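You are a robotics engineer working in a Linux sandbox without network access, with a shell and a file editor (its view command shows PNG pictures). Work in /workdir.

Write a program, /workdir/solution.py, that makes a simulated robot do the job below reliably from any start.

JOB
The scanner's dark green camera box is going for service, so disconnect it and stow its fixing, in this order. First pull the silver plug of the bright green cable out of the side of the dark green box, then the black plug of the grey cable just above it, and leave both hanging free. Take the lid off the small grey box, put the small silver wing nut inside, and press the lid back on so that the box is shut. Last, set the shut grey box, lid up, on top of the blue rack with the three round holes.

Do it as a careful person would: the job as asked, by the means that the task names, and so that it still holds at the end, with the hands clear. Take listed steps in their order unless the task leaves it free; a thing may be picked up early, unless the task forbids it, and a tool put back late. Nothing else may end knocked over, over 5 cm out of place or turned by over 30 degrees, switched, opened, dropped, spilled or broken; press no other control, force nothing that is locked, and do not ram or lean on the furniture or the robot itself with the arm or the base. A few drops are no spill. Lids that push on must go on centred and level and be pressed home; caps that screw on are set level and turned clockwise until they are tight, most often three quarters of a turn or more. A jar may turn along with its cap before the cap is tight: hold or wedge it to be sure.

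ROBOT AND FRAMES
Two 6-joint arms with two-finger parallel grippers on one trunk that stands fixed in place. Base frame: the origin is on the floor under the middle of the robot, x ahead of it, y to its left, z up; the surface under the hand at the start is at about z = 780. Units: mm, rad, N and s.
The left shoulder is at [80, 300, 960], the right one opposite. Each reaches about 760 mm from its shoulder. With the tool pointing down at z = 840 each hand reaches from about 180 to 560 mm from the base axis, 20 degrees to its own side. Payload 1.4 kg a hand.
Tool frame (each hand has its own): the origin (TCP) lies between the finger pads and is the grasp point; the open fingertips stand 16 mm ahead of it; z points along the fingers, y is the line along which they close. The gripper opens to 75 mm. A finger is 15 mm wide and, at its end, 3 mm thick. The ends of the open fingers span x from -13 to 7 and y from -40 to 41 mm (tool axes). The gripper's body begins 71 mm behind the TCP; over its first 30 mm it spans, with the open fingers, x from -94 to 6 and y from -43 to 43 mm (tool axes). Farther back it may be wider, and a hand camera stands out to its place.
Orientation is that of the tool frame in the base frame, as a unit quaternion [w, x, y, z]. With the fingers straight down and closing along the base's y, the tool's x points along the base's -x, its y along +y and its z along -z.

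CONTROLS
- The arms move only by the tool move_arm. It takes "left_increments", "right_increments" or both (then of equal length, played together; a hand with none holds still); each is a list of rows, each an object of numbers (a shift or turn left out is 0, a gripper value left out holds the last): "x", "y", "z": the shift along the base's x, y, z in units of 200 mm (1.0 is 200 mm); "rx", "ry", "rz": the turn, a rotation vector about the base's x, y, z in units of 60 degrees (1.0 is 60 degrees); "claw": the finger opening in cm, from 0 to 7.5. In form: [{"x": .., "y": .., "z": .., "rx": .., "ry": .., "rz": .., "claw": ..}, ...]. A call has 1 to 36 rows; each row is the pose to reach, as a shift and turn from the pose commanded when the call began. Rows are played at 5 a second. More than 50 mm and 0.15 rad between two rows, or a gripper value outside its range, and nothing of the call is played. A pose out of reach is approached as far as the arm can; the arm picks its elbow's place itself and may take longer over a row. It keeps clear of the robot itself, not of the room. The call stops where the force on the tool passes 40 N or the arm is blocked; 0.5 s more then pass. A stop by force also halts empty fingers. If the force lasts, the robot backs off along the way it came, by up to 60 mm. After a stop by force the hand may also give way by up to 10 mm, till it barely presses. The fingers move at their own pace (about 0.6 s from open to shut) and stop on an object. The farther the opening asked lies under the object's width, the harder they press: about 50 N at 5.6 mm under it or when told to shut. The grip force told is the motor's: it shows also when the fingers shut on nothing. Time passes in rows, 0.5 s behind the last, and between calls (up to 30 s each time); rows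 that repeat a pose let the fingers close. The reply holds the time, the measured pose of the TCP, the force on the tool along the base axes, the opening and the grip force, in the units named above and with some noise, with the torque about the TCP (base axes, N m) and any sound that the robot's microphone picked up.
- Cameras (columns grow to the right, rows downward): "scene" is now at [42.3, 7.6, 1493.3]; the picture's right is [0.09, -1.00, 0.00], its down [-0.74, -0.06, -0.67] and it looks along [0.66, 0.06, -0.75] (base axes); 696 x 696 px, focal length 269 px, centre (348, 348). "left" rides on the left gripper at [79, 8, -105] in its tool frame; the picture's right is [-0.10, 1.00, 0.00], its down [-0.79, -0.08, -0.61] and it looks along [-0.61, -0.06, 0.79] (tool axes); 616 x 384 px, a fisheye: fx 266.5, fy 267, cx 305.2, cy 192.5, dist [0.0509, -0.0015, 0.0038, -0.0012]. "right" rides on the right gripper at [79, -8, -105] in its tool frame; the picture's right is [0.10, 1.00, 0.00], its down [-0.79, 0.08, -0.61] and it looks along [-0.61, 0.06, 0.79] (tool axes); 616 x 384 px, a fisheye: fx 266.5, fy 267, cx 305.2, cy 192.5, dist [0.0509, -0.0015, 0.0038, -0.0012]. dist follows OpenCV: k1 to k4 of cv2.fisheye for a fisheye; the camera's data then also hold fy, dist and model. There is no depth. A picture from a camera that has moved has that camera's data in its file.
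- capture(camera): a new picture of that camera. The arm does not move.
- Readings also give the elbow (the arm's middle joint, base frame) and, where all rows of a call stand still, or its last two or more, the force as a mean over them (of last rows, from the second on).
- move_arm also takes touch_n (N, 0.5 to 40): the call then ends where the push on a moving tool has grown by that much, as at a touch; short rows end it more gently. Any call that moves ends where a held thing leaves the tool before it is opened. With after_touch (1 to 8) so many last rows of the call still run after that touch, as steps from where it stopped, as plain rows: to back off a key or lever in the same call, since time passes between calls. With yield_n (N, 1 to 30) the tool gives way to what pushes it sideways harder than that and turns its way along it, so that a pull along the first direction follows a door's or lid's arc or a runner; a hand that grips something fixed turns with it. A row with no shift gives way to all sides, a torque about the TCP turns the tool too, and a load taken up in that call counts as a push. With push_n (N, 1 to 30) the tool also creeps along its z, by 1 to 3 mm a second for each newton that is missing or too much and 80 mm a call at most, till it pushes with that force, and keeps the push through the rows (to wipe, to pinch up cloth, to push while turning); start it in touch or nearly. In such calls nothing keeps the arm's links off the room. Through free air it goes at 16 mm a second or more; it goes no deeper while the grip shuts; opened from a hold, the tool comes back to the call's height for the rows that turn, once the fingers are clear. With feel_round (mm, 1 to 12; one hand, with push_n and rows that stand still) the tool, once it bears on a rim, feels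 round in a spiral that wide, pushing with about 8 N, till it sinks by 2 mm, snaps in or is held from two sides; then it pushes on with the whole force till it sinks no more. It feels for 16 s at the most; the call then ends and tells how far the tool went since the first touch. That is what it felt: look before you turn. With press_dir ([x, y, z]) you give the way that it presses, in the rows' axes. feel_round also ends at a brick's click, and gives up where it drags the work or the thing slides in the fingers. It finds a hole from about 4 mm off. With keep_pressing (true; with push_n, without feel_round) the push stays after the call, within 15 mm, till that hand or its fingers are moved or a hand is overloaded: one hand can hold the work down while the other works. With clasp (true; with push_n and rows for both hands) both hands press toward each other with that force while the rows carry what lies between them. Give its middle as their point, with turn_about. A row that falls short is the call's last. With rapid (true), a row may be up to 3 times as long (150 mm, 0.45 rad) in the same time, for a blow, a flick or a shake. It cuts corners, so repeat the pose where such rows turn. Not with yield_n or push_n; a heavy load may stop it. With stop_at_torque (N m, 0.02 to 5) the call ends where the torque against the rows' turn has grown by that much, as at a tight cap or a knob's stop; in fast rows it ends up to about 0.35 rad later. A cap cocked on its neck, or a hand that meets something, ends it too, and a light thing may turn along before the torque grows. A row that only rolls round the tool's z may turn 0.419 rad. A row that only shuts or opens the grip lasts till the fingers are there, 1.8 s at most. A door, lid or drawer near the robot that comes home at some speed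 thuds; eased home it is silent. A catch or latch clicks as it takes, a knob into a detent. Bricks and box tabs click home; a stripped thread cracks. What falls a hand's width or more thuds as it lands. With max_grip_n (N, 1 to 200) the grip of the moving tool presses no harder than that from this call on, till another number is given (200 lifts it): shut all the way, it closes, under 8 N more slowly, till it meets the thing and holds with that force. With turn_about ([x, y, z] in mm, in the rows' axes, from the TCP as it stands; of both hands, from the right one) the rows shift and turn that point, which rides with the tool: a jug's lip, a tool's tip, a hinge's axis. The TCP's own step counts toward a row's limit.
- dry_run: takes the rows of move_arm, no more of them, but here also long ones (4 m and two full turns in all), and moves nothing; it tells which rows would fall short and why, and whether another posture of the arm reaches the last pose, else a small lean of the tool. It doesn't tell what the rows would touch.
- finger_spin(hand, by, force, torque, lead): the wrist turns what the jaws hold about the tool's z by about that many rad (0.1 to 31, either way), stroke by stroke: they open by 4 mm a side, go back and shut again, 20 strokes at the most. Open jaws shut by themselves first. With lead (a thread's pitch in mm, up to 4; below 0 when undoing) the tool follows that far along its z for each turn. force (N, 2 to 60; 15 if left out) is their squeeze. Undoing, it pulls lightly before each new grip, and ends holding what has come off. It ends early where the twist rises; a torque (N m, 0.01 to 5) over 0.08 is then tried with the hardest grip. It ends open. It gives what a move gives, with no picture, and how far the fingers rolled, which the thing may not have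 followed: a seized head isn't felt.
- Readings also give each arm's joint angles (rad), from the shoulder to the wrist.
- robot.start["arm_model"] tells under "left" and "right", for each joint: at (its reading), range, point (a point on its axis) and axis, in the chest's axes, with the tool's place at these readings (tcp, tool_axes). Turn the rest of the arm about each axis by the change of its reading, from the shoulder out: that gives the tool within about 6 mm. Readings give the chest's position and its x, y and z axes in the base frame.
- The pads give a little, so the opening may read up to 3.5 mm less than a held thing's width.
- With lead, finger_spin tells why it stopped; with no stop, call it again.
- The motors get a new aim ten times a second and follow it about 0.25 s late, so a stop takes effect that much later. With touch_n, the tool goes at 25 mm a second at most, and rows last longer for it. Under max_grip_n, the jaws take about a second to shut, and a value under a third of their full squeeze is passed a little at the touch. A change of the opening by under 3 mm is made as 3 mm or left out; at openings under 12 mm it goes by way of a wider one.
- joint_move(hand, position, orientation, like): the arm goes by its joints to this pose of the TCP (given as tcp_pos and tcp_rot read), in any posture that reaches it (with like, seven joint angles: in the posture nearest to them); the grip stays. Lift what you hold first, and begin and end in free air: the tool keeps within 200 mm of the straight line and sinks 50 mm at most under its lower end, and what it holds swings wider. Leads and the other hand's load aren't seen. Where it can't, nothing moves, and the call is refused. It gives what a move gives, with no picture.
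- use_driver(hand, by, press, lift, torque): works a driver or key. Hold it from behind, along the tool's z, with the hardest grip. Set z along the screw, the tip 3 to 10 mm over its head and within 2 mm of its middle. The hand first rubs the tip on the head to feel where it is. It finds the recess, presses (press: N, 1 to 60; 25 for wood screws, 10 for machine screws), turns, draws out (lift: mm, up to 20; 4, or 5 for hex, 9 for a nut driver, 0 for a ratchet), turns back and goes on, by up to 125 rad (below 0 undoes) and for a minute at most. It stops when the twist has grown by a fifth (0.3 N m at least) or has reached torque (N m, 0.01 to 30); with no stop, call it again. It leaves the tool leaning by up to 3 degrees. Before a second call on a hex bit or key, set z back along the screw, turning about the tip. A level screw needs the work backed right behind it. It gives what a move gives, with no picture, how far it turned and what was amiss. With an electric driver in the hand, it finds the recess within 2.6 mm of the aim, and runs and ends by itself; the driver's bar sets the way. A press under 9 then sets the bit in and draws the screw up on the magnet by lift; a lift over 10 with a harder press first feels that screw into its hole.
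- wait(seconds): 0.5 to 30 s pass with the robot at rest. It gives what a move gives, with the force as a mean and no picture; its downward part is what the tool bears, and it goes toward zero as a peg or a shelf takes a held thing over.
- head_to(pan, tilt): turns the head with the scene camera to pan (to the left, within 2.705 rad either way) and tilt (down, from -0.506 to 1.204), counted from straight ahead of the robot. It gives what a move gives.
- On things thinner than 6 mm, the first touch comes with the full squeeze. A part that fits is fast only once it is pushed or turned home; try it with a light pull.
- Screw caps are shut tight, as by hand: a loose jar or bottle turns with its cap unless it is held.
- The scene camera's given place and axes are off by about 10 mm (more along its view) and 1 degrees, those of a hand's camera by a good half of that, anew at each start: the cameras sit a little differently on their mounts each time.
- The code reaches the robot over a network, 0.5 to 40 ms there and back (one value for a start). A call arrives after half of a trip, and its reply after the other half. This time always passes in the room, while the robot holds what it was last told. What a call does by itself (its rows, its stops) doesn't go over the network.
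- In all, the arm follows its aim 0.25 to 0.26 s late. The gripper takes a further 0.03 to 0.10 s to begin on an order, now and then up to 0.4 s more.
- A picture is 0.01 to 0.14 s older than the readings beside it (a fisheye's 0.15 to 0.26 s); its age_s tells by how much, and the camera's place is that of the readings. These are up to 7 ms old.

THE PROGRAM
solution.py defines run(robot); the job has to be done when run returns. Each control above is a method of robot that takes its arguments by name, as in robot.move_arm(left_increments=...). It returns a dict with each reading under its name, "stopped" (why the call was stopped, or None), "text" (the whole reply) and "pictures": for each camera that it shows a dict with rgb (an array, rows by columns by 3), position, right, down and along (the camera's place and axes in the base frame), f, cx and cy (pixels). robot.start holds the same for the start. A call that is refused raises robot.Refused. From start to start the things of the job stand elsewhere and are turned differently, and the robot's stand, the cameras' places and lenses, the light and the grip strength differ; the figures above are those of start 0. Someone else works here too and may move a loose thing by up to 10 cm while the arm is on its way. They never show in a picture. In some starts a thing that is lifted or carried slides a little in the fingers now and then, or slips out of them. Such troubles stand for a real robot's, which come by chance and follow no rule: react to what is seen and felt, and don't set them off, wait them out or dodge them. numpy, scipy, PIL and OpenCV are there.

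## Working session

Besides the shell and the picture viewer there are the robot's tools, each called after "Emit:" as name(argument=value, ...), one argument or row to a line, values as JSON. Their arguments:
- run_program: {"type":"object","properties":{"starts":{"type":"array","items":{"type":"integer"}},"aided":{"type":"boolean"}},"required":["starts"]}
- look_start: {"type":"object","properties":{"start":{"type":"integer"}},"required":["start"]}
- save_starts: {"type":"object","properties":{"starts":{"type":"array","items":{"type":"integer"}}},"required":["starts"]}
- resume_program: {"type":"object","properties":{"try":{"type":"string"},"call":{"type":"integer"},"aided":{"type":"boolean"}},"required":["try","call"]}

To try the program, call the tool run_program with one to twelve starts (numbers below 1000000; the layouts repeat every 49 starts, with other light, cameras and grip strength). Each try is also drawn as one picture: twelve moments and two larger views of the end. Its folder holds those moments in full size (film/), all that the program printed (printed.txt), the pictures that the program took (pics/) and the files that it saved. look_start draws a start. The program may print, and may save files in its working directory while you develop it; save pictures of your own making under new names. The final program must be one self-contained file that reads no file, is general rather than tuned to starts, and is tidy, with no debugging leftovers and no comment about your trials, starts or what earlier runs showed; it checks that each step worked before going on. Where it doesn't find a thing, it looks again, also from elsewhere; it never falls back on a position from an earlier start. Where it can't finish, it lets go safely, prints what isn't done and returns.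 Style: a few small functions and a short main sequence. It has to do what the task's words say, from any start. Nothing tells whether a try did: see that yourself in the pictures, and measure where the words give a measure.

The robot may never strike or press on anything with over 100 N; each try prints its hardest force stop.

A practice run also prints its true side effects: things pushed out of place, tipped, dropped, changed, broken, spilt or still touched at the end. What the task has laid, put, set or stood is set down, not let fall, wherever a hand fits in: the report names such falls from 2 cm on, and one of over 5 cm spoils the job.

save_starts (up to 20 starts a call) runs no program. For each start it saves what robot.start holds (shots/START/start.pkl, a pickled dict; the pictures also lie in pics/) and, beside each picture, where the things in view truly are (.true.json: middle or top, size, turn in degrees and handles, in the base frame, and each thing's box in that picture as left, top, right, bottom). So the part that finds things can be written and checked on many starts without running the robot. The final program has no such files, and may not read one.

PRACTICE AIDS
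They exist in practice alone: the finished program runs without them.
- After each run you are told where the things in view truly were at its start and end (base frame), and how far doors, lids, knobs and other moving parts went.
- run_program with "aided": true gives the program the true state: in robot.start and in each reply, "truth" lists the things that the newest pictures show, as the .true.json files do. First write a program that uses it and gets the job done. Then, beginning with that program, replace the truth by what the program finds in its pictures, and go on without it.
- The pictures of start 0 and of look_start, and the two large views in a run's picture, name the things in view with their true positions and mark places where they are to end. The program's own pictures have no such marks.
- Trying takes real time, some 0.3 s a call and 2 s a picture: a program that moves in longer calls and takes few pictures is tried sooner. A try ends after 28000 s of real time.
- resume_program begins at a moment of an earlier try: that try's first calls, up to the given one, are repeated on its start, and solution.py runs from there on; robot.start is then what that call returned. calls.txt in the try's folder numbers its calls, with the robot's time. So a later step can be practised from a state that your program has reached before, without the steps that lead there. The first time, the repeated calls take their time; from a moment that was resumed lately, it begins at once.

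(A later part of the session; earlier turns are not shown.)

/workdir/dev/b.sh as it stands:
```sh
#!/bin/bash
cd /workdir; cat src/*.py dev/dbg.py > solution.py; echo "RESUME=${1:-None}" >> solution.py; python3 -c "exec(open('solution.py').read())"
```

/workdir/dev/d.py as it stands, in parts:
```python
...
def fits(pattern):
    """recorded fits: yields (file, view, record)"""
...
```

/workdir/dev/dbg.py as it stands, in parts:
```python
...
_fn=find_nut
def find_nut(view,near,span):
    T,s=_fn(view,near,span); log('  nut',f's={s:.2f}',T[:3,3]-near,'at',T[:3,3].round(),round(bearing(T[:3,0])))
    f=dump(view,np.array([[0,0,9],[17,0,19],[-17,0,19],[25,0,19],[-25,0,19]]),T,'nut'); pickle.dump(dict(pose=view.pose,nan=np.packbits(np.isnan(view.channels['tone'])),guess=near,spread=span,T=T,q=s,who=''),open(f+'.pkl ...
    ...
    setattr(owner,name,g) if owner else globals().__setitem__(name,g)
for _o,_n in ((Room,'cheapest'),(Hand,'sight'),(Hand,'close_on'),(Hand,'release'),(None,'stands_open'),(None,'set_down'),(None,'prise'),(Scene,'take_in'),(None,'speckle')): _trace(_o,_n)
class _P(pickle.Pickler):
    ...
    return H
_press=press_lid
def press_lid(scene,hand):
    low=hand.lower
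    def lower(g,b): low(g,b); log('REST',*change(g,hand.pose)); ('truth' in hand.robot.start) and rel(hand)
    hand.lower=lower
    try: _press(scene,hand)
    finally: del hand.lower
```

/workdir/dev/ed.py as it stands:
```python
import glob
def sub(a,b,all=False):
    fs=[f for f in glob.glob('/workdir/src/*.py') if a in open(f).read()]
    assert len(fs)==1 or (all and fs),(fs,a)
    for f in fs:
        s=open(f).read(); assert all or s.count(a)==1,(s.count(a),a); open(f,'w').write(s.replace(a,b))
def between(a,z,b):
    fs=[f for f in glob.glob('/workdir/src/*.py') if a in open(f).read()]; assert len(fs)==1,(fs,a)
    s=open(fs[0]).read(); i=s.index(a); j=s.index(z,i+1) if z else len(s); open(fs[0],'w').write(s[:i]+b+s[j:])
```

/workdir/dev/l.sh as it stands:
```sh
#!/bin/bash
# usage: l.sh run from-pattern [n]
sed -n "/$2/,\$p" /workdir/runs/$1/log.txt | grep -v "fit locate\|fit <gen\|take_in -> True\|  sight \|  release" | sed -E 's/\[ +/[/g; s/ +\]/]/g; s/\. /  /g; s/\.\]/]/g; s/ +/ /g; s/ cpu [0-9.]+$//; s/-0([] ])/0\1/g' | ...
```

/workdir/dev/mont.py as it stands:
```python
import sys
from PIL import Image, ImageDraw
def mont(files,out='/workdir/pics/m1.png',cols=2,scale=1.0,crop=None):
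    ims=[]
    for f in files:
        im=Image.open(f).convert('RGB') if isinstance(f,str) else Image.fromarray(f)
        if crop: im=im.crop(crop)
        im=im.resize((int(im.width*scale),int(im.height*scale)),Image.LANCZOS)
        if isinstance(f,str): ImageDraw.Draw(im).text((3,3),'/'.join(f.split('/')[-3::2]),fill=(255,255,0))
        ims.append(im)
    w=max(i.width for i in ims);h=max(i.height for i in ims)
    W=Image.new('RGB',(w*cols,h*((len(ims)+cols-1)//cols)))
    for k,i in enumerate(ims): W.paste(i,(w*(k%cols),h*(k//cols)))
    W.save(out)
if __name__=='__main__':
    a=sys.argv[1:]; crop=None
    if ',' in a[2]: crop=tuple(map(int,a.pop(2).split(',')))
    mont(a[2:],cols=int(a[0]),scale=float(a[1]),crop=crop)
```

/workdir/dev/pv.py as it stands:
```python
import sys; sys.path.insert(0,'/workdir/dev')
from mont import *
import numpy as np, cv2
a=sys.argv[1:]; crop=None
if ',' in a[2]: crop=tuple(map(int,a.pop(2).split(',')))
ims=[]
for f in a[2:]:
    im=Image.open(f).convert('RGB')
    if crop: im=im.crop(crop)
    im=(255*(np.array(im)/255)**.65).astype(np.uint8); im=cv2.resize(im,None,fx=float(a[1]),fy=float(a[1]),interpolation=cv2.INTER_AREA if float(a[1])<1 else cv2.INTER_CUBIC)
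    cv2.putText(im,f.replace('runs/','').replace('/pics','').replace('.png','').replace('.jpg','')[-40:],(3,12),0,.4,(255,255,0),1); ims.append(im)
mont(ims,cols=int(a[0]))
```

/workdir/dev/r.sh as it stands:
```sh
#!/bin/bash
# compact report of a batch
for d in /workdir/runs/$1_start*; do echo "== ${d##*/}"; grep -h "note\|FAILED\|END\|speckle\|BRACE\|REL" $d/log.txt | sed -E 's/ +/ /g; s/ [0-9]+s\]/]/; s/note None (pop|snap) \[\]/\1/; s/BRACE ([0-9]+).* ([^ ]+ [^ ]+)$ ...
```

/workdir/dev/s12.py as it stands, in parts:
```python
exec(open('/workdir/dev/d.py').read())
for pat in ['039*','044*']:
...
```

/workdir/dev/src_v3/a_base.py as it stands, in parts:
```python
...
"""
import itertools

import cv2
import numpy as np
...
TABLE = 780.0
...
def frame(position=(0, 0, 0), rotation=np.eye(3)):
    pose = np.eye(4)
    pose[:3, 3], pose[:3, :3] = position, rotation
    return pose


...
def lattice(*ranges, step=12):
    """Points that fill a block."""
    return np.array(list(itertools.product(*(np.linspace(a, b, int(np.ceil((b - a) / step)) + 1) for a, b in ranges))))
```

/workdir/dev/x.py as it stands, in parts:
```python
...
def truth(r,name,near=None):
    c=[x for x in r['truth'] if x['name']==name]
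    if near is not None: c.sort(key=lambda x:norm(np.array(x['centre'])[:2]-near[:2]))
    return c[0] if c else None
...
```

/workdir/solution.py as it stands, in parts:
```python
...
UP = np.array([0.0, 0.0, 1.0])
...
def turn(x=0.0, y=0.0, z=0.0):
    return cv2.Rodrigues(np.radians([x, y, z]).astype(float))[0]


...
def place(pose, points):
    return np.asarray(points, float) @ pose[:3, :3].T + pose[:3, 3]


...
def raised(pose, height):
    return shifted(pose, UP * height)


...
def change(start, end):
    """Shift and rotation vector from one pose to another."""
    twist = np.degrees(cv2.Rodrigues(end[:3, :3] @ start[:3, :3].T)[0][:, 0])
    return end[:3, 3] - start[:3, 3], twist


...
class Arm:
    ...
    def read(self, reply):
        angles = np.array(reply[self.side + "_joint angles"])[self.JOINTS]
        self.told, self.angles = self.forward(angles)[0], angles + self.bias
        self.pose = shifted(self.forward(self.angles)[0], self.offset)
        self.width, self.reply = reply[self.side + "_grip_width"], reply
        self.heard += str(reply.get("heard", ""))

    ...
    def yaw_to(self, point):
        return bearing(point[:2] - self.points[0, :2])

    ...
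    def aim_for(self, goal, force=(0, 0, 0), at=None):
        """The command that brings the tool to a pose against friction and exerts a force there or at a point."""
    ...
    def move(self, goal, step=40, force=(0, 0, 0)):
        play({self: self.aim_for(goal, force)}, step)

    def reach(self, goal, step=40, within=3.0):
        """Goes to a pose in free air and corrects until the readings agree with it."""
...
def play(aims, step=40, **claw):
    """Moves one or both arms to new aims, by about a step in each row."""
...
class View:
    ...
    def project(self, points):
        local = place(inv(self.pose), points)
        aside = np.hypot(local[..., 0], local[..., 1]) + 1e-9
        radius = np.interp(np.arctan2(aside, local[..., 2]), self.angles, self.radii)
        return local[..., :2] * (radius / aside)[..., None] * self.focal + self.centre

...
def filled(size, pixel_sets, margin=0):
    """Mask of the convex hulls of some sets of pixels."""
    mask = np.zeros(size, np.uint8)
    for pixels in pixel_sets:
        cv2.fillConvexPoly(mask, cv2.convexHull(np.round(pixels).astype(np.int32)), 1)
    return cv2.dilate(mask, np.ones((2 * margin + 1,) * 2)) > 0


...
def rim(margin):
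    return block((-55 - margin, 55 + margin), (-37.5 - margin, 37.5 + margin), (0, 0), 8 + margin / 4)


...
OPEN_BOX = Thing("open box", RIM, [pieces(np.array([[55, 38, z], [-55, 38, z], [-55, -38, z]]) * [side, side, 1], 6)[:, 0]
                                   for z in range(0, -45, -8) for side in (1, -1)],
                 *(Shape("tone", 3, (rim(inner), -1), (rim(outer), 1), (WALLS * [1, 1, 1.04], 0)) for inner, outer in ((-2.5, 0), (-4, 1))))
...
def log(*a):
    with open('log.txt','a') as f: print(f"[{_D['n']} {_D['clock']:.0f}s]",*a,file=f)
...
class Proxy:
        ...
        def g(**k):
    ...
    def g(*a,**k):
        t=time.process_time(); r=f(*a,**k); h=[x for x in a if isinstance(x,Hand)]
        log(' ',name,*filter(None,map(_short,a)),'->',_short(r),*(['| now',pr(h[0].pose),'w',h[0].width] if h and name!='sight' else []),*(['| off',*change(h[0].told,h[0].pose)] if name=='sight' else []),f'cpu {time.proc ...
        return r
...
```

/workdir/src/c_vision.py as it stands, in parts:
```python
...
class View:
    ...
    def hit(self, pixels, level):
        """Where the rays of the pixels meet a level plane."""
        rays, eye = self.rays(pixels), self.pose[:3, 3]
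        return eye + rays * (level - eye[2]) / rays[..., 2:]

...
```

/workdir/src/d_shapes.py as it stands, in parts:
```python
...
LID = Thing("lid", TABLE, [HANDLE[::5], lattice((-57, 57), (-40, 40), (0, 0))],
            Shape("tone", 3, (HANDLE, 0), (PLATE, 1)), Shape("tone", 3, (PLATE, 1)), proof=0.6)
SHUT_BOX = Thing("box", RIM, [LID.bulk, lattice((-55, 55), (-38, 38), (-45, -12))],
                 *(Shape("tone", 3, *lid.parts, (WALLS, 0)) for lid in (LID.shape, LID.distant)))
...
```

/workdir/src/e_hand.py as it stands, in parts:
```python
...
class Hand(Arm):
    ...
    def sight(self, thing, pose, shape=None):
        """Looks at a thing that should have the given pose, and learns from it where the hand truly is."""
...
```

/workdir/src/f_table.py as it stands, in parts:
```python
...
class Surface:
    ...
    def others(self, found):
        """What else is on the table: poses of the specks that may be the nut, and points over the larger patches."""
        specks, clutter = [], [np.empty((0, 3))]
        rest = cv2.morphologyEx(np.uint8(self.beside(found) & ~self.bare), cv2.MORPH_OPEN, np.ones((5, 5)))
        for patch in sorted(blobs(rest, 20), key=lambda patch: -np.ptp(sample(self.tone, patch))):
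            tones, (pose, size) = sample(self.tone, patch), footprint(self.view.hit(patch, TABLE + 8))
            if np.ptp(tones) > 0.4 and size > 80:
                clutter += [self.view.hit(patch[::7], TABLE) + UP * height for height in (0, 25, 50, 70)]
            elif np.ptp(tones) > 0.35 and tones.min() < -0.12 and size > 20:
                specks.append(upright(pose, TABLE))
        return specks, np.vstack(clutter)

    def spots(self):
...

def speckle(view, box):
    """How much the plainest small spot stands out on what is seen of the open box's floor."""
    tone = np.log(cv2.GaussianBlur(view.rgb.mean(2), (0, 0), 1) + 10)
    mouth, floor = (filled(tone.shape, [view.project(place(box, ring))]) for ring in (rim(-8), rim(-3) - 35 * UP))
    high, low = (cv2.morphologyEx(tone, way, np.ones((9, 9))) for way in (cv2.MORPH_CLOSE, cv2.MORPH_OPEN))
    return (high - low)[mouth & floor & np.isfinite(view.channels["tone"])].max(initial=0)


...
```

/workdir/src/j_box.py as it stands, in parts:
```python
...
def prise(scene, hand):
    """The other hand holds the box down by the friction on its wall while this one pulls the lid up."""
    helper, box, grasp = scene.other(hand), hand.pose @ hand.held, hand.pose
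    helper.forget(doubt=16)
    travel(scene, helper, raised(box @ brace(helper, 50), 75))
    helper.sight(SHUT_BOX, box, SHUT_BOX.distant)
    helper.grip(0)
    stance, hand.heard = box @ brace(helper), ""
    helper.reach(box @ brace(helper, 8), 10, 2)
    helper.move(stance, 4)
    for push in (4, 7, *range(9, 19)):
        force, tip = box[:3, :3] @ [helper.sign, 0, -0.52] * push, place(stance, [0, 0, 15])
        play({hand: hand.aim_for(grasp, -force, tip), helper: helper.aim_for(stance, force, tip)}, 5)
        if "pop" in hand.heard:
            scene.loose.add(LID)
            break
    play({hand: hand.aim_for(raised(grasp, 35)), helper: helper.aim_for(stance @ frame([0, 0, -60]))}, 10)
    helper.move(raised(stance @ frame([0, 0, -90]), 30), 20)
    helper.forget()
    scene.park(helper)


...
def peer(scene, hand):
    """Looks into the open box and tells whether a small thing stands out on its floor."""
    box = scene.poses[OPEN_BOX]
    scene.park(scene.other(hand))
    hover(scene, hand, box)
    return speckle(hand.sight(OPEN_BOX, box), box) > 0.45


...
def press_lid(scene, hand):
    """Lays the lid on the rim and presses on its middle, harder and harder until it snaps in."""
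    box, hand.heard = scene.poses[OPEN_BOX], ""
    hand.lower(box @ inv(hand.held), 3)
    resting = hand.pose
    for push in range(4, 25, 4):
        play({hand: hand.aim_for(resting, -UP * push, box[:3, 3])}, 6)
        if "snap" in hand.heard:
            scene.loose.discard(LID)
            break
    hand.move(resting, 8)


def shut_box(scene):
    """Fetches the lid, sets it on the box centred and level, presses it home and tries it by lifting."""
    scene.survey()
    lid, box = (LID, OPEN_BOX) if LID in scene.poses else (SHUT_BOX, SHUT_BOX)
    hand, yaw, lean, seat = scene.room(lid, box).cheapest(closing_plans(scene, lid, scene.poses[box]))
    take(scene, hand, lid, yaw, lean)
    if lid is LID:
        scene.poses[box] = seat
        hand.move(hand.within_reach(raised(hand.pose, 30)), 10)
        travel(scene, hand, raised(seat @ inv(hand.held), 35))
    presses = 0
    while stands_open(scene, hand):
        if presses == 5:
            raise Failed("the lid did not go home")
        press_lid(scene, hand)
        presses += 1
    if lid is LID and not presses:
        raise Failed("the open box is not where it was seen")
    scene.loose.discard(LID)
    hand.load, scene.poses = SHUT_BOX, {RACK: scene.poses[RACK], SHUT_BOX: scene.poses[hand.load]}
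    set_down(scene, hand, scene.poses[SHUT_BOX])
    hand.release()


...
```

```bash
cd /workdir; dev/r.sh 045
```

```text
== 045_start13
[18] pop [35] pop [84] pop [89] BRACE 1 2,0,-5,-2,2, [113] spk 0.49  [151] spk 0.67  [179] REL [-2., -2., 34.] 0.0, 0, 0 [183] snap [241] END cpu 29 
== 045_start16
[14] pop [29] pop [87] pop [92] BRACE 6 7,-1,-2,-5,1, 35,-8,-9,-30,5, [127] F('the wing nut is not to be seen') ['stow_nut', 'seek_nut'] [154] spk 0.54  [162] F('the wing nut is not to be seen') ['stow_nut', 'seek_nut'] [180] F('the wing nut is not to be seen') ['stow_nut', 'seek_nut'] [198] F('the wing nut is not to be seen') ['stow_nut', 'seek_nut'] [223] spk 0.53  [237] spk 0.60  [244] F('the wing nut is not to be seen') ['stow_nut', 'seek_nut'] [245] END cpu 247 
== 045_start29
[14] pop [32] pop [87] BRACE 7 5,-2,-7,-2,2, 5,-2,-7,-2,2, [87] F(' 2 (right hand): FORCE') ['open_box', 'prise', 'prise', 'pl', 'play'] [161] spk 0.22  [210] spk 0.66  [242] REL [ 0., 0., 36.] 1.0, 2, 0 [246] snap [314] END cpu 31 
== 045_start3
[17] pop [35] pop [86] pop [91] BRACE 4 4,-1,-1,-3,0, 36,-10,-17,-33,7, [119] spk 0.24  [171] spk 0.81  [199] REL [ 2., 2., 35.] 1.0, 1, 0 [215] REL [ 1., 0., 34.] 0.0, 0, 0 [218] snap [281] END cpu 31 
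== 045_start31
[14] pop [30] pop [85] pop [90] BRACE 7 -7,-0,-3,5,2, -51,-12,-26,44,14, [115] spk 0.20  [159] spk 0.74  [188] REL [ 4., -1., 33.] 0.0, 0, 0 [201] REL [ 4., -1., 33.] -1.0, 0, 0 [215] REL [ 3., -1., 33.] -1.0, 0, 0 [229] REL [ 4., -2., 33.] -1.0, 0, 0 [243] REL [ 0., 0., 35.] 0.0, 0, 0 [247] snap [311] END cpu 60 
== 045_start4
[12] pop [28] pop [80] pop [85] BRACE 1 -30,-8,-7,25,6, [111] spk 0.23  [150] spk 0.62  [182] REL [ 0., 0., 35.] 0.0, 1, 0 [186] snap [257] END cpu 57 
```

```bash
cd /workdir; grep -h "REST" runs/045*/log.txt | sed -E 's/ +/ /g' | paste - -; dev/l.sh 045_start31 "STEP press" 26 | grep "fit\|TRUE\|cheap"| cut -c1-130; grep -h "^\[87 " runs/045_start29/log.txt | cut -c1-330 | grep -v FAILED; grep -h "cheapest\|  sight right" runs/045_start29/log.txt | head -2;  rm -f pics/m1.png; python3 dev/pv.py 4 1.3 190,0,420,170 runs/045_start13/d/{113,151}*.jpg runs/045_start16/d/154*.jpg runs/045_start4/d/{111,150}*.jpg runs/045_start29/d/{161,210}*.jpg runs/045_start3/d/171*.jpg
```

```text
[178 235s] REST [-0.5 -0.1 0.2] [-0. 0.1 -0.1]	[241 309s] REST [ 3.5 -0.4 1.4] [-0.2 -0.7 -0. ]
[198 253s] REST [3.5 2.1 2.7] [ 0.5 -1. -0.1]	[214 274s] REST [4.8 3.4 1.6] [ 0.5 -1. -0.1]
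[187 277s] REST [ 2.4 -1.7 0.5] [-0.3 -0.7 -0.1]	[200 294s] REST [ 2. 0.5 -0.5] [ 0.1 -0.2 0.1]
[214 313s] REST [ 1.7 -0.8 0.5] [-0.2 -0.6 0. ]	[228 331s] REST [2.3 0.4 0.8] [-0.3 -0.5 0.1]
[242 348s] REST [ 2.3 -0.5 2.3] [-0.3 -0.7 0. ]	[181 263s] REST [ 3.6 -1.8 2.7] [-0.6 -1. -0.1]
[164 240s] cheapest -> (left, 90, 30, [480.4 128.5 825] [0 0 -135.2]) 
[171 260s] fit sight lid q=0.91 [2.2 -1.2 2.5] [0 -0.9 -0.9] at [606 74 782] -113
[174 262s] fit sight lid q=0.97 [-1.2 -2.6 -0.1] [0 -0.1 -0.3] at [603 72 780] -113
[184 273s] TRUE lid [479, 131, 867] -135.0 1
[184 273s] fit look_past_lid lid q=0.83 [-1.7 1.7 0.6] [-0.1 -0.8 0.7] at [478 131 858] -134
[184 273s] fit stands_open openbox q=0.96 [-0.4 4.1 -0.2] [0 0 1.7] at [480 133 825] -134
[188 277s] TRUE nut [486, 135, 794] 157.0 0 | lid [484, 133, 835] -134.0 0
[198 291s] TRUE lid [482, 134, 870] -134.0 1
[198 291s] fit look_past_lid lid q=0.85 [-0.2 0 0] [0.3 0.1 -0.1] at [480 133 861] -134
[198 291s] fit stands_open openbox q=0.99 [-0.7 -0.7 0.1] [0 0 -0.4] at [479 132 825] -134
[201 294s] TRUE lid [484, 133, 835] -135.0 0
[211 308s] TRUE box [481, 135, 802] -134.0 0 | lid [481, 134, 869] -135.0 1
[211 308s] fit look_past_lid lid q=0.82 [-0.1 0 0] [0 0 0] at [479 132 860] -134
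[211 308s] fit stands_open openbox q=0.98 [0.2 -0.2 -0.3] [0 0 0] at [480 132 825] -134
[215 313s] TRUE box [481, 134, 802] -134.0 0 | nut [487, 135, 793] 157.0 0
[87 116s]    note stopped in row 2 (right hand): the force on the tool passed its limit at 40 N (the readings are from after the stop); the commanded pose is now the measured one pop []
[87 116s] BRACE 7 8,-3,-4,-6,2, 7,-2,-4,-5,2, 6,-2,-6,-4,2, 5,-2,-6,-3,2, 5,-2,-7,-3,2, 5,-2,-7,-2,2, 5,-2,-7,-2,2,
[87 116s] STEP let go
[45 61s]   cheapest -> (left, 270, 20, [400. 300. 825.] [   0.     0.  -119.6]) 
[74 99s]   sight right box [402.6 299.8 825.6] [   0.3    0.4 -119.7] ->  | off [ 8.9 -0.9 -1.8] [-3.  -6.2 -0.9] 
```

View /workdir/pics/m1.png

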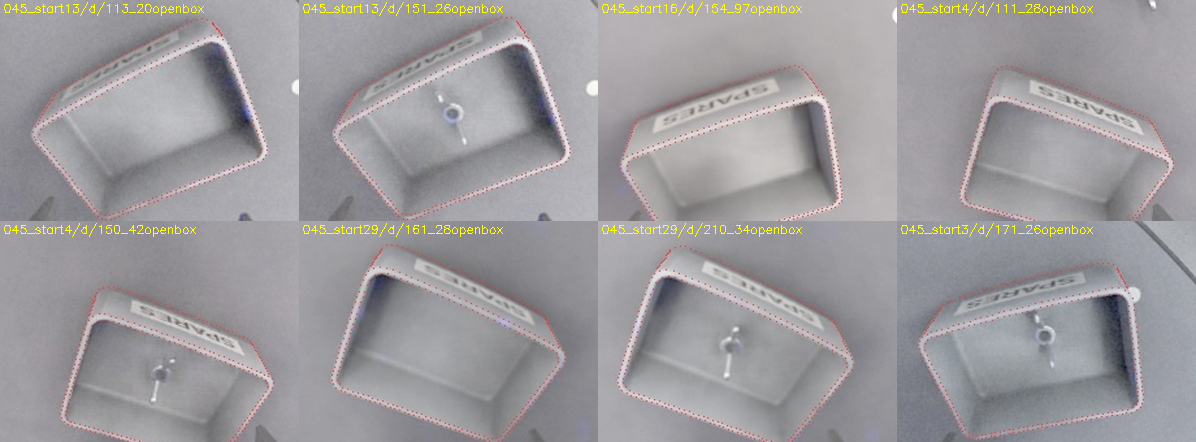

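```bash
cd /workdir; cat > dev/s13.py <<'E'
exec(open('/workdir/dev/d.py').read())
for f,v,r in fits('04[5-9]*/d/*openbox'):
    if r['who']=='sight':
        box=r['T']; o=[]
        tone = np.log(cv2.GaussianBlur(v.rgb.mean(2), (0, 0), 1) + 10)
        n=truth(pickle.load(open('runs/'+f[:f.rindex('_')]+'.pic','rb')),'wing nut')
        for rings in ((rim(-8), rim(-3) - 35 * UP),(rim(-8), rim(-10) - 42 * UP)):
            a,b=(filled(tone.shape, [v.project(place(box, ring))]) for ring in rings); m=a&b&np.isfinite(v.channels['tone'])
            high, low = (cv2.morphologyEx(tone, way, np.ones((9, 9))) for way in (cv2.MORPH_CLOSE, cv2.MORPH_OPEN))
            o+=[(tone-low)[m].max(),(high-low)[m].max()]
        print(f[4:17],'NUT' if n and norm(n['centre'][:2]-box[:2,3])<50 else '---',*[f'{x:.2f}' for x in o])
E
python3 dev/s13.py | sort -k2,2 | paste - -; cat > dev/e27.py <<'E'
def press_lid(scene,hand):
    box=scene.poses[OPEN_BOX]; g=box@inv(hand.held); R=turn(z=hand.yaw_to(g[:3,3]))
    def tr():
        r=hand.robot.capture(camera='scene'); p=hand.pose[:3,3]; r2=hand.robot.capture(camera=hand.side)
        b,l=[min([t for t in r['truth']+r2['truth'] if t['name']==n],key=lambda t:norm(t['centre']-p)) for n in('parts box','parts box lid')]
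        return (np.array(l['centre'])-b['centre']-[0,0,33])@R
    for mode in (0,0,1,1,2,2):
        hand.reach(raised(g,10),8,1.5); a=change(raised(g,10),hand.pose)[0]@R
        if mode==0: hand.move(g,4)
        if mode==1: hand.reach(raised(g,2),4,1)
        if mode==2: hand.move(g,4,-UP*.4)
        b=change(g,hand.pose)[0]@R
        play({hand: hand.aim_for(g, -UP * 2, box[:3, 3])}, 6)
        print(mode,a,b,change(g,hand.pose)[0]@R,tr(),hand.heard[-4:])
        hand.move(g,8); hand.move(raised(g,35),12)
    raise SystemExit
E
dev/b.sh "('045_start31',$(ls runs/045_start31/state_* | sed 's/.*_//;s/.pkl//' | sort -n | tail -2 | head -1))"; cat dev/e27.py >> solution.py; grep RESUME= solution.py; ls runs/045_start3/state_*
```

```text
start13/d/113 --- 0.19 0.49 0.06 0.16	start16/d/154 --- 0.14 0.54 0.06 0.06
start16/d/223 --- 0.14 0.53 0.05 0.05	start16/d/237 --- 0.20 0.60 0.05 0.09
start29/d/161 --- 0.21 0.22 0.04 0.12	start3/d/119_ --- 0.17 0.24 0.05 0.10
start31/d/115 --- 0.19 0.20 0.04 0.04	start4/d/111_ --- 0.23 0.23 0.07 0.09
start13/d/151 NUT 0.61 0.67 0.61 0.67	start29/d/210 NUT 0.66 0.66 0.66 0.66
start3/d/171_ NUT 0.64 0.81 0.64 0.70	start31/d/159 NUT 0.74 0.74 0.74 0.74
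start4/d/150_ NUT 0.61 0.62 0.61 0.62	
RESUME=('045_start31',159)
runs/045_start3/state_0.pkl
runs/045_start3/state_105.pkl
runs/045_start3/state_171.pkl
runs/045_start3/state_22.pkl
runs/045_start3/state_232.pkl
runs/045_start3/state_40.pkl
```

Emit:
resume_program(
  try="045_start31",
  call=159,
  aided=true,
)

```text
start 31: the program ran to its end; ended at 319 s after 76 calls; force stops 0; side effects: grey box/cap is still touched; picture: runs/046_start31/film.png
truly, at the start (base frame, mm): data plug middle [700.0, 226.0, 1226.0], turned -120.0 degrees; trigger plug middle [709.0, 231.0, 1268.0], turned -120.0 degrees; parts box middle [510.0, 21.0, 802.0], turned -90.0 degrees; wing nut middle [599.0, 234.0, 790.0], turned -140.0 degrees; blue component rack middle [639.0, -178.0, 830.0], turned 172.0 degrees; parts box lid middle [510.0, 471.0, 835.0], turned -90.0 degrees; parts box middle [510.0, 471.0, 802.0], turned -90.0 degrees; parts box lid middle [510.0, 21.0, 835.0], turned -90.0 degrees; black scanner lead middle [812.0, 447.0, 937.0]; matting spray can middle [705.0, 615.0, 848.0], turned -90.0 degrees; spray can button middle [705.0, 615.0, 927.0], slid to -0.0 (shut 0.0, open 4.0)
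truly, at the end (base frame, mm): data plug middle [703.0, 245.0, 1178.0], turned -129.0 degrees; trigger plug middle [706.0, 236.0, 1243.0], turned -125.0 degrees; parts box middle [478.0, 134.0, 802.0], turned -133.0 degrees; blue component rack middle [639.0, -178.0, 830.0], turned 172.0 degrees; parts box lid middle [482.0, 132.0, 867.0], turned -135.0 degrees; parts box lid middle [510.0, 471.0, 835.0], turned -90.0 degrees; parts box middle [510.0, 471.0, 802.0], turned -90.0 degrees; camera box data socket middle [729.0, 209.0, 1226.0], slid to 0.0 (shut 0.0, open 0.0); green data cable middle [707.0, 301.0, 1225.0]
truly, parts that move: spray can button slides from 0 (shut) to 4 (open) mm: -0 at the start, -0 to -0 on the way, -0 at the end; camera box data socket slides from 0 (shut) to 0 (open) mm: -0 at the start, -0 to -0 on the way, 0 at the end; camera box trigger socket slides from 0 (shut) to 0 (open) mm: 0 at the start, 0 to 0 on the way, 0 at the end
0 [-0.3 -0.5 -0.1] [1.3 2.2 1.6] [ 1.2 -0.1  0.7] [0.9 0.4 1. ] pop
0 [0.1 0.2 0.1] [0.5 0.8 0.6] [ 0.3 -0.6 -0.1] [3.2 0.2 0. ] pop
1 [-0.8 -0.9 -0.3] [0.  0.8 2. ] [ 1.2 -0.6  1.3] [3.2 0.2 1. ] pop
1 [-0.5  0.8 -0.6] [0.5 0.6 1.8] [ 0.7 -0.1 -0. ] [4.1 0.6 0. ] pop
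2 [-0.7  0.7 -0.6] [ 0.5 -0.9  1.9] [ 0.1 -1.5  0.4] [ 2.6 -1.1  1. ] pop
2 [-0.7 -0.9  0.6] [1.4 0.3 1.8] [1.8 1.2 1.3] [0. 0. 2.] pop
```

```bash
cd /workdir; dev/b.sh "('045_start3',171)"; cat dev/e27.py >> solution.py
```

```text
(no output)
```

Emit:
resume_program(
  try="045_start3",
  call=171,
  aided=true,
)

```text
start 3: the program ran to its end; ended at 302 s after 84 calls; force stops 0; side effects: grey box/cap is still touched; picture: runs/047_start3/film.png
truly, at the start (base frame, mm): data plug middle [700.0, 176.0, 1226.0], turned -120.0 degrees; trigger plug middle [709.0, 181.0, 1268.0], turned -120.0 degrees; parts box middle [461.0, -100.0, 802.0], turned -90.0 degrees; wing nut middle [568.0, 76.0, 790.0], turned -82.0 degrees; blue component rack middle [706.0, -293.0, 830.0], turned 90.0 degrees; parts box lid middle [461.0, 350.0, 835.0], turned -90.0 degrees; parts box middle [461.0, 350.0, 802.0], turned -90.0 degrees; parts box lid middle [461.0, -100.0, 835.0], turned -90.0 degrees; spray can button middle [705.0, 565.0, 927.0], slid to -0.0 (shut 0.0, open 4.0); matting spray can middle [705.0, 565.0, 848.0], turned -90.0 degrees; black scanner lead middle [812.0, 397.0, 937.0]; gauge block middle [470.0, 720.0, 794.0], turned -85.0 degrees
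truly, at the end (base frame, mm): data plug middle [703.0, 195.0, 1178.0], turned -129.0 degrees; trigger plug middle [706.0, 187.0, 1242.0], turned -125.0 degrees; parts box middle [471.0, -26.0, 802.0], turned -39.0 degrees; wing nut middle [468.0, -23.0, 794.0], turned -126.0 degrees; blue component rack middle [706.0, -293.0, 830.0], turned 90.0 degrees; parts box lid middle [472.0, -26.0, 861.0], turned -37.0 degrees; parts box lid middle [461.0, 350.0, 835.0], turned -90.0 degrees; parts box middle [461.0, 350.0, 802.0], turned -90.0 degrees
truly, parts that move: spray can button slides from 0 (shut) to 4 (open) mm: -0 at the start, -0 to -0 on the way, -0 at the end; camera box data socket slides from 0 (shut) to 0 (open) mm: -0 at the start, -0 to -0 on the way, 0 at the end; camera box trigger socket slides from 0 (shut) to 0 (open) mm: 0 at the start, 0 to 0 on the way, 0 at the end
0 [-0.4 -0.9 -0.6] [3.3 0.9 2.1] [ 3.6 -0.3  1.4] [ 4.1  0.9 -1. ] pop
0 [0.9 0.5 0.5] [ 2.  -0.5  3.6] [2.2 0.8 2.9] [0.5 0.8 1. ] pop
1 [-0.1 -1.  -0.7] [1.2 1.1 3.2] [ 1.2 -1.2  1.7] [0. 0. 2.] pop
1 [ 2.2 -2.3  1.6] [0.2 0.9 2.7] [-0.5 -1.3  1.7] [ 5.8 -0.1  1. ] pop
2 [ 0.6  0.8 -0.9] [ 2.2 -2.1  1.8] [ 1.5 -0.2  1.2] [ 5.8 -0.1  0. ] pop
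2 [0.8 1.2 0.3] [ 3.1 -1.2  3. ] [1.7 0.2 2. ] [3.6 0.1 2. ] pop
```

```bash
cd /workdir; cat > /tmp/p.py <<'E'
import sys; sys.path.insert(0,'/workdir/dev')
from ed import *
sub('import itertools\n','import itertools\nfrom contextlib import suppress\n')
between('def speckle(view','def find_nut','''def glint(view, box):
    """How much the plainest small bright spot stands out on what is seen of the open box's floor."""
    tone = np.log(cv2.GaussianBlur(view.rgb.mean(2), (0, 0), 1) + 10)
    mouth, floor = (filled(tone.shape, [view.project(place(box, ring))]) for ring in (rim(-8), rim(-7) - 40 * UP))
    spots = cv2.morphologyEx(tone, cv2.MORPH_TOPHAT, np.ones((9, 9)))
    return spots[mouth & floor & np.isfinite(view.channels["tone"])].max(initial=0)


''')
sub('speckle(hand.sight(OPEN_BOX, box), box) > 0.45','glint(hand.sight(OPEN_BOX, box), box) > 0.33')
between('    for push in (4, 7, *range','    play({hand: hand.aim_for(raised(grasp, 35))','''    with suppress(Failed):
        for push in itertools.takewhile(lambda _: "pop" not in hand.heard, (4, 7, *range(9, 19))):
            force, tip = box[:3, :3] @ [helper.sign, 0, -0.52] * push, place(stance, [0, 0, 15])
            play({hand: hand.aim_for(grasp, -force, tip), helper: helper.aim_for(stance, force, tip)}, 5)
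    if "pop" in hand.heard:
        scene.loose.add(LID)
''')
between('    box, hand.heard = scene.poses[OPEN_BOX], ""','def shut_box','''    box, hand.heard = scene.poses[OPEN_BOX], ""
    seat = box @ inv(hand.held)
    for gap in (10, 2):
        hand.reach(raised(seat, gap), 6, 1.2)
    with suppress(Failed):
        for push in itertools.takewhile(lambda _: "snap" not in hand.heard, (2, *range(4, 29, 4))):
            play({hand: hand.aim_for(seat, -UP * push, box[:3, 3])}, 6)
    if "snap" in hand.heard:
        scene.loose.discard(LID)
    hand.move(seat, 8)


''')
sub('''        return specks, np.vstack(clutter)
''','''        return specks + (self.hidden(found[SHUT_BOX]) if SHUT_BOX in found else []), np.vstack(clutter)

    def hidden(self, box):
        """Places behind the shut box where the nut could lie unseen."""
        points = self.view.hit(self.view.project(place(box, lattice((-60, 60), (-45, 45), (3, 3)))), TABLE)
        return [frame(point) for point in points if (abs(place(inv(box), point))[:2] > [60, 45]).any()]
''')
E
python3 /tmp/p.py; sed -i "s/(None,'speckle')/(None,'glint')/" dev/dbg.py; sed -i 's/speckle/glint/g' dev/r.sh; python3 - <<'E'
s=open('/workdir/dev/dbg.py').read(); s=s[:s.index('_press=press_lid')]
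s+='''_press=press_lid
def press_lid(scene,hand):
    rc=hand.reach; n=[]
    def reach(g,*a): rc(g,*a); n.append(1); len(n)==2 and log('REL',change(g,hand.pose)[0].round())
    hand.reach=reach
    try: _press(scene,hand)
    finally: del hand.reach
'''
open('/workdir/dev/dbg.py','w').write(s)
E
dev/b.sh
```

```text
(no output)
```

Emit:
run_program(
  starts=[16,5,6,7,9,10,12,14],
  aided=true,
)

```text
start 16: the program ran to its end; ended at 445 s after 323 calls; force stops 0; side effects: none; picture: runs/048_start16/film.png
truly, at the start (base frame, mm): data plug middle [650.0, 276.0, 1226.0], turned -120.0 degrees; trigger plug middle [659.0, 281.0, 1268.0], turned -120.0 degrees; parts box middle [460.0, -136.0, 802.0], turned -90.0 degrees; wing nut middle [518.0, -110.0, 790.0], turned 90.0 degrees; blue component rack middle [717.0, -244.0, 830.0], turned 74.0 degrees; parts box lid middle [460.0, 314.0, 835.0], turned -90.0 degrees; parts box middle [460.0, 314.0, 802.0], turned -90.0 degrees; parts box lid middle [460.0, -136.0, 835.0], turned -90.0 degrees; black scanner lead middle [762.0, 497.0, 937.0]; black link cable middle [707.0, 439.0, 1161.0]; green data cable middle [654.0, 341.0, 1241.0]; camera box data socket middle [679.0, 259.0, 1226.0], slid to -0.0 (shut 0.0, open 0.0)
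truly, at the end (base frame, mm): data plug middle [653.0, 295.0, 1178.0], turned -129.0 degrees; trigger plug middle [656.0, 286.0, 1242.0], turned -125.0 degrees; parts box middle [701.0, -302.0, 848.0], turned 174.0 degrees; blue component rack middle [717.0, -244.0, 830.0], turned 74.0 degrees
truly, parts that move: camera box data socket slides from 0 (shut) to 0 (open) mm: -0 at the start, -0 to -0 on the way, 0 at the end; camera box trigger socket slides from 0 (shut) to 0 (open) mm: 0 at the start, 0 to 0 on the way, 0 at the end; spray can button slides from 0 (shut) to 4 (open) mm: -0 at the start, -0 to -0 on the way, -0 at the end; bench scale tare button slides from 0 (shut) to 2 (open) mm: -0 at the start, -0 to -0 on the way, -0 at the end
Could not put the wing nut in the box: the wing nut is not in the box yet
The job is done.

start 5: the program ran to its end; ended at 689 s after 461 calls; force stops 1, the hardest at 40 N; side effects: wing nut on the floor; grey box was dropped, not set down; picture: runs/048_start5/film.png
truly, at the start (base frame, mm): data plug middle [700.0, 276.0, 1226.0], turned -120.0 degrees; trigger plug middle [709.0, 281.0, 1268.0], turned -120.0 degrees; parts box middle [550.0, 0.0, 802.0], turned -90.0 degrees; blue component rack middle [831.0, -197.0, 830.0], turned 125.0 degrees; parts box lid middle [550.0, 450.0, 835.0], turned -90.0 degrees; parts box middle [550.0, 450.0, 802.0], turned -90.0 degrees; parts box lid middle [550.0, 0.0, 835.0], turned -90.0 degrees
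truly, at the end (base frame, mm): data plug middle [703.0, 295.0, 1178.0], turned -128.0 degrees; trigger plug middle [706.0, 286.0, 1242.0], turned -125.0 degrees; parts box middle [261.0, -267.0, 22.0], turned -132.0 degrees; wing nut middle [-124.0, -529.0, 6.0], turned 132.0 degrees; blue component rack middle [831.0, -197.0, 830.0], turned 125.0 degrees
truly, parts that move: camera box data socket slides from 0 (shut) to 0 (open) mm: -0 at the start, -0 to -0 on the way, 0 at the end; camera box trigger socket slides from 0 (shut) to 0 (open) mm: 0 at the start, 0 to 0 on the way, 0 at the end
Could not put the wing nut in the box: the wing nut is not in the box yet
Could not set the box on the rack: the box, its lid or the rack is not to be seen
Could not set the box on the rack: the box, its lid or the rack is not to be seen
Could not set the box on the rack: the box, its lid or the rack is not to be seen
Could not set the box on the rack: the box, its lid or the rack is not to be seen
Could not set the box on the rack: the box, its lid or the rack is not to be seen
Not done: set the box on the rack

start 6: the program ran to its end; ended at 568 s after 385 calls; force stops 0; side effects: none; picture: runs/048_start6/film.png
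truly, at the start (base frame, mm): data plug middle [650.0, 276.0, 1226.0], turned -120.0 degrees; trigger plug middle [659.0, 281.0, 1268.0], turned -120.0 degrees; parts box middle [460.0, 119.0, 802.0], turned -90.0 degrees; wing nut middle [493.0, 251.0, 790.0], turned -93.0 degrees; blue component rack middle [640.0, -4.0, 830.0], turned 78.0 degrees; parts box lid middle [460.0, 119.0, 835.0], turned -90.0 degrees; parts box lid middle [460.0, 569.0, 835.0], turned -90.0 degrees; parts box middle [460.0, 569.0, 802.0], turned -90.0 degrees; black scanner lead middle [762.0, 497.0, 937.0]; black link cable middle [707.0, 439.0, 1161.0]; green data cable middle [654.0, 341.0, 1241.0]; camera box data socket middle [679.0, 259.0, 1226.0], slid to -0.0 (shut 0.0, open 0.0); spray can button middle [655.0, 665.0, 927.0], slid to -0.0 (shut 0.0, open 4.0); matting spray can middle [655.0, 665.0, 848.0], turned -90.0 degrees
truly, at the end (base frame, mm): data plug middle [653.0, 295.0, 1178.0], turned -128.0 degrees; trigger plug middle [654.0, 288.0, 1231.0], turned -134.0 degrees; parts box middle [656.0, 53.0, 848.0], turned -21.0 degrees; blue component rack middle [640.0, -4.0, 830.0], turned 78.0 degrees; parts box lid middle [460.0, 569.0, 835.0], turned -90.0 degrees; parts box middle [460.0, 569.0, 802.0], turned -90.0 degrees
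truly, parts that move: camera box data socket slides from 0 (shut) to 0 (open) mm: -0 at the start, -0 to -0 on the way, 0 at the end; spray can button slides from 0 (shut) to 4 (open) mm: -0 at the start, -0 to -0 on the way, -0 at the end; camera box trigger socket slides from 0 (shut) to 0 (open) mm: 0 at the start, 0 to 0 on the way, 0 at the end
Could not put the wing nut in the box: the wing nut is not in the box yet
Could not set the box on the rack: the box does not stand well on the rack
The job is done.

start 7: the program ran to its end; ended at 345 s after 246 calls; force stops 0; side effects: none; picture: runs/048_start7/film.png
truly, at the start (base frame, mm): data plug middle [650.0, 176.0, 1226.0], turned -120.0 degrees; trigger plug middle [659.0, 181.0, 1268.0], turned -120.0 degrees; parts box middle [460.0, -22.0, 802.0], turned -90.0 degrees; wing nut middle [461.0, 128.0, 790.0], turned 7.0 degrees; blue component rack middle [700.0, -155.0, 830.0], turned -137.0 degrees; parts box lid middle [460.0, 428.0, 835.0], turned -90.0 degrees; parts box middle [460.0, 428.0, 802.0], turned -90.0 degrees; parts box lid middle [460.0, -22.0, 835.0], turned -90.0 degrees; spray can button middle [655.0, 565.0, 927.0], slid to -0.0 (shut 0.0, open 4.0); matting spray can middle [655.0, 565.0, 848.0], turned -90.0 degrees; black scanner lead middle [762.0, 397.0, 937.0]; black link cable middle [707.0, 339.0, 1161.0]; green data cable middle [654.0, 241.0, 1241.0]
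truly, at the end (base frame, mm): data plug middle [652.0, 195.0, 1178.0], turned -129.0 degrees; trigger plug middle [652.0, 187.0, 1238.0], turned -130.0 degrees; parts box middle [655.0, -195.0, 848.0], turned -98.0 degrees; blue component rack middle [700.0, -155.0, 830.0], turned -137.0 degrees; gauge block middle [420.0, 720.0, 794.0], turned -85.0 degrees
truly, parts that move: spray can button slides from 0 (shut) to 4 (open) mm: -0 at the start, -0 to -0 on the way, -0 at the end; camera box data socket slides from 0 (shut) to 0 (open) mm: -0 at the start, -0 to -0 on the way, 0 at the end; camera box trigger socket slides from 0 (shut) to 0 (open) mm: 0 at the start, 0 to 0 on the way, 0 at the end
The job is done.

start 9: the program ran to its end; ended at 1261 s after 1092 calls; force stops 1, the hardest at 44 N; side effects: none; picture: runs/048_start9/film.png
truly, at the start (base frame, mm): data plug middle [550.0, 226.0, 1226.0], turned -120.0 degrees; trigger plug middle [559.0, 231.0, 1268.0], turned -120.0 degrees; parts box middle [439.0, -50.0, 802.0], turned -90.0 degrees; wing nut middle [432.0, 56.0, 790.0], turned 63.0 degrees; blue component rack middle [739.0, -214.0, 830.0], turned -92.0 degrees; parts box lid middle [439.0, 400.0, 835.0], turned -90.0 degrees; parts box middle [439.0, 400.0, 802.0], turned -90.0 degrees; parts box lid middle [439.0, -50.0, 835.0], turned -90.0 degrees; black scanner lead middle [662.0, 447.0, 937.0]; black link cable middle [607.0, 389.0, 1161.0]; spray can button middle [555.0, 615.0, 927.0], slid to -0.0 (shut 0.0, open 4.0); matting spray can middle [555.0, 615.0, 848.0], turned -90.0 degrees; green data cable middle [554.0, 291.0, 1241.0]; camera box data socket middle [579.0, 209.0, 1226.0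], slid to -0.0 (shut 0.0, open 0.0); grey trigger cable middle [554.0, 282.0, 1270.0]; camera box trigger socket middle [587.0, 215.0, 1268.0], slid to 0.0 (shut 0.0, open 0.0)
truly, at the end (base frame, mm): data plug middle [552.0, 245.0, 1178.0], turned -129.0 degrees; trigger plug middle [556.0, 236.0, 1242.0], turned -125.0 degrees; parts box middle [739.0, -270.0, 848.0], turned -83.0 degrees; blue component rack middle [739.0, -214.0, 830.0], turned -92.0 degrees; parts box lid middle [439.0, 400.0, 835.0], turned -90.0 degrees; sponge middle [410.0, 780.0, 796.0]; parts box middle [439.0, 400.0, 802.0], turned -90.0 degrees
truly, parts that move: spray can button slides from 0 (shut) to 4 (open) mm: -0 at the start, -0 to -0 on the way, -0 at the end; camera box data socket slides from 0 (shut) to 0 (open) mm: -0 at the start, -0 to -0 on the way, 0 at the end; camera box trigger socket slides from 0 (shut) to 0 (open) mm: 0 at the start, 0 to 0 on the way, 0 at the end; turning ring rack turns from 0 (shut) to 180 (open) degrees: -0 at the start, -0 to -0 on the way, -0 at the end
Could not press the lid on: the lid did not go home
Could not let go: a move was stopped: stopped in row 6 (left hand): the force on the tool passed its limit at 44 N (the readings are from after the stop); the commanded pose is now the measured one
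Could not press the lid on: the lid did not go home
Could not press the lid on: the lid did not go home
Could not press the lid on: the lid did not go home
Could not set the box on the rack: a move was stopped: stopped in row 7 (right hand): the held thing left the tool; the commanded pose is now the measured one
The job is done.

start 10: the program ran to its end; ended at 354 s after 253 calls; force stops 0; side effects: none; picture: runs/048_start10/film.png
truly, at the start (base frame, mm): data plug middle [600.0, 176.0, 1226.0], turned -120.0 degrees; trigger plug middle [609.0, 181.0, 1268.0], turned -120.0 degrees; parts box middle [327.0, -100.0, 802.0], turned -90.0 degrees; wing nut middle [363.0, 79.0, 790.0], turned -44.0 degrees; blue component rack middle [663.0, -185.0, 830.0], turned -127.0 degrees; parts box lid middle [327.0, 350.0, 835.0], turned -90.0 degrees; parts box middle [327.0, 350.0, 802.0], turned -90.0 degrees; parts box lid middle [327.0, -100.0, 835.0], turned -90.0 degrees; black scanner lead middle [712.0, 397.0, 937.0]; matting spray can middle [605.0, 565.0, 848.0], turned -90.0 degrees; spray can button middle [605.0, 565.0, 927.0], slid to -0.0 (shut 0.0, open 4.0); black link cable middle [657.0, 339.0, 1161.0]; green data cable middle [604.0, 241.0, 1241.0]; camera box data socket middle [629.0, 159.0, 1226.0], slid to -0.0 (shut 0.0, open 0.0); grey trigger cable middle [604.0, 232.0, 1270.0]; dusting brush middle [620.0, 665.0, 788.0], turned -2.0 degrees
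truly, at the end (base frame, mm): data plug middle [603.0, 195.0, 1178.0], turned -129.0 degrees; trigger plug middle [602.0, 188.0, 1237.0], turned -130.0 degrees; parts box middle [625.0, -233.0, 848.0], turned -77.0 degrees; blue component rack middle [663.0, -185.0, 830.0], turned -127.0 degrees; gauge block middle [370.0, 720.0, 794.0], turned -85.0 degrees; parts box lid middle [327.0, 350.0, 835.0], turned -90.0 degrees; parts box middle [327.0, 350.0, 802.0], turned -90.0 degrees; gauge block middle [370.0, 785.0, 791.0], turned -89.0 degrees; gauge block tray middle [370.0, 785.0, 784.0], turned -90.0 degrees; sponge middle [460.0, 730.0, 796.0]
truly, parts that move: spray can button slides from 0 (shut) to 4 (open) mm: -0 at the start, -0 to -0 on the way, -0 at the end; camera box data socket slides from 0 (shut) to 0 (open) mm: -0 at the start, -0 to -0 on the way, -0 at the end; camera box trigger socket slides from 0 (shut) to 0 (open) mm: 0 at the start, 0 to 0 on the way, 0 at the end
The job is done.

start 12: the program ran to its end; ended at 400 s after 285 calls; force stops 0; side effects: none; picture: runs/048_start12/film.png
truly, at the start (base frame, mm): data plug middle [650.0, 226.0, 1226.0], turned -120.0 degrees; trigger plug middle [659.0, 231.0, 1268.0], turned -120.0 degrees; parts box middle [460.0, -164.0, 802.0], turned -90.0 degrees; wing nut middle [504.0, -88.0, 790.0], turned 180.0 degrees; blue component rack middle [777.0, -280.0, 830.0], turned -70.0 degrees; parts box lid middle [460.0, 286.0, 835.0], turned -90.0 degrees; parts box middle [460.0, 286.0, 802.0], turned -90.0 degrees; parts box lid middle [460.0, -164.0, 835.0], turned -90.0 degrees; black scanner lead middle [762.0, 447.0, 937.0]; spray can button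 middle [655.0, 615.0, 927.0], slid to -0.0 (shut 0.0, open 4.0); matting spray can middle [655.0, 615.0, 848.0], turned -90.0 degrees; black link cable middle [707.0, 389.0, 1161.0]; green data cable middle [654.0, 291.0, 1241.0]; camera box data socket middle [679.0, 209.0, 1226.0], slid to -0.0 (shut 0.0, open 0.0)
truly, at the end (base frame, mm): data plug middle [653.0, 245.0, 1178.0], turned -128.0 degrees; trigger plug middle [652.0, 237.0, 1238.0], turned -130.0 degrees; parts box middle [760.0, -222.0, 848.0], turned -88.0 degrees; blue component rack middle [777.0, -280.0, 830.0], turned -70.0 degrees; gauge block middle [420.0, 770.0, 794.0], turned -85.0 degrees
truly, parts that move: spray can button slides from 0 (shut) to 4 (open) mm: -0 at the start, -0 to -0 on the way, -0 at the end; camera box data socket slides from 0 (shut) to 0 (open) mm: -0 at the start, -0 to -0 on the way, 0 at the end; camera box trigger socket slides from 0 (shut) to 0 (open) mm: 0 at the start, 0 to 0 on the way, 0 at the end
The job is done.

start 14: the program ran to its end; ended at 360 s after 282 calls; force stops 0; side effects: none; picture: runs/048_start14/film.png
truly, at the start (base frame, mm): data plug middle [650.0, 226.0, 1226.0], turned -120.0 degrees; trigger plug middle [659.0, 231.0, 1268.0], turned -120.0 degrees; parts box middle [499.0, -50.0, 802.0], turned -90.0 degrees; wing nut middle [524.0, 103.0, 790.0], turned -93.0 degrees; blue component rack middle [662.0, -203.0, 830.0], turned 4.0 degrees; parts box lid middle [499.0, 400.0, 835.0], turned -90.0 degrees; parts box middle [499.0, 400.0, 802.0], turned -90.0 degrees; parts box lid middle [499.0, -50.0, 835.0], turned -90.0 degrees; black scanner lead middle [762.0, 447.0, 937.0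]; spray can button middle [655.0, 615.0, 927.0], slid to -0.0 (shut 0.0, open 4.0); matting spray can middle [655.0, 615.0, 848.0], turned -90.0 degrees; black link cable middle [707.0, 389.0, 1161.0]; green data cable middle [654.0, 291.0, 1241.0]
truly, at the end (base frame, mm): data plug middle [653.0, 245.0, 1178.0], turned -129.0 degrees; trigger plug middle [656.0, 236.0, 1243.0], turned -125.0 degrees; parts box middle [602.0, -207.0, 848.0], turned -127.0 degrees; blue component rack middle [662.0, -203.0, 830.0], turned 4.0 degrees; gauge block middle [420.0, 770.0, 794.0], turned -85.0 degrees
truly, parts that move: spray can button slides from 0 (shut) to 4 (open) mm: -0 at the start, -0 to -0 on the way, -0 at the end; camera box data socket slides from 0 (shut) to 0 (open) mm: -0 at the start, -0 to -0 on the way, -0 at the end; camera box trigger socket slides from 0 (shut) to 0 (open) mm: 0 at the start, 0 to 0 on the way, 0 at the end; bench scale tare button slides from 0 (shut) to 2 (open) mm: -0 at the start, -0 to -0 on the way, -0 at the end
The job is done.
```

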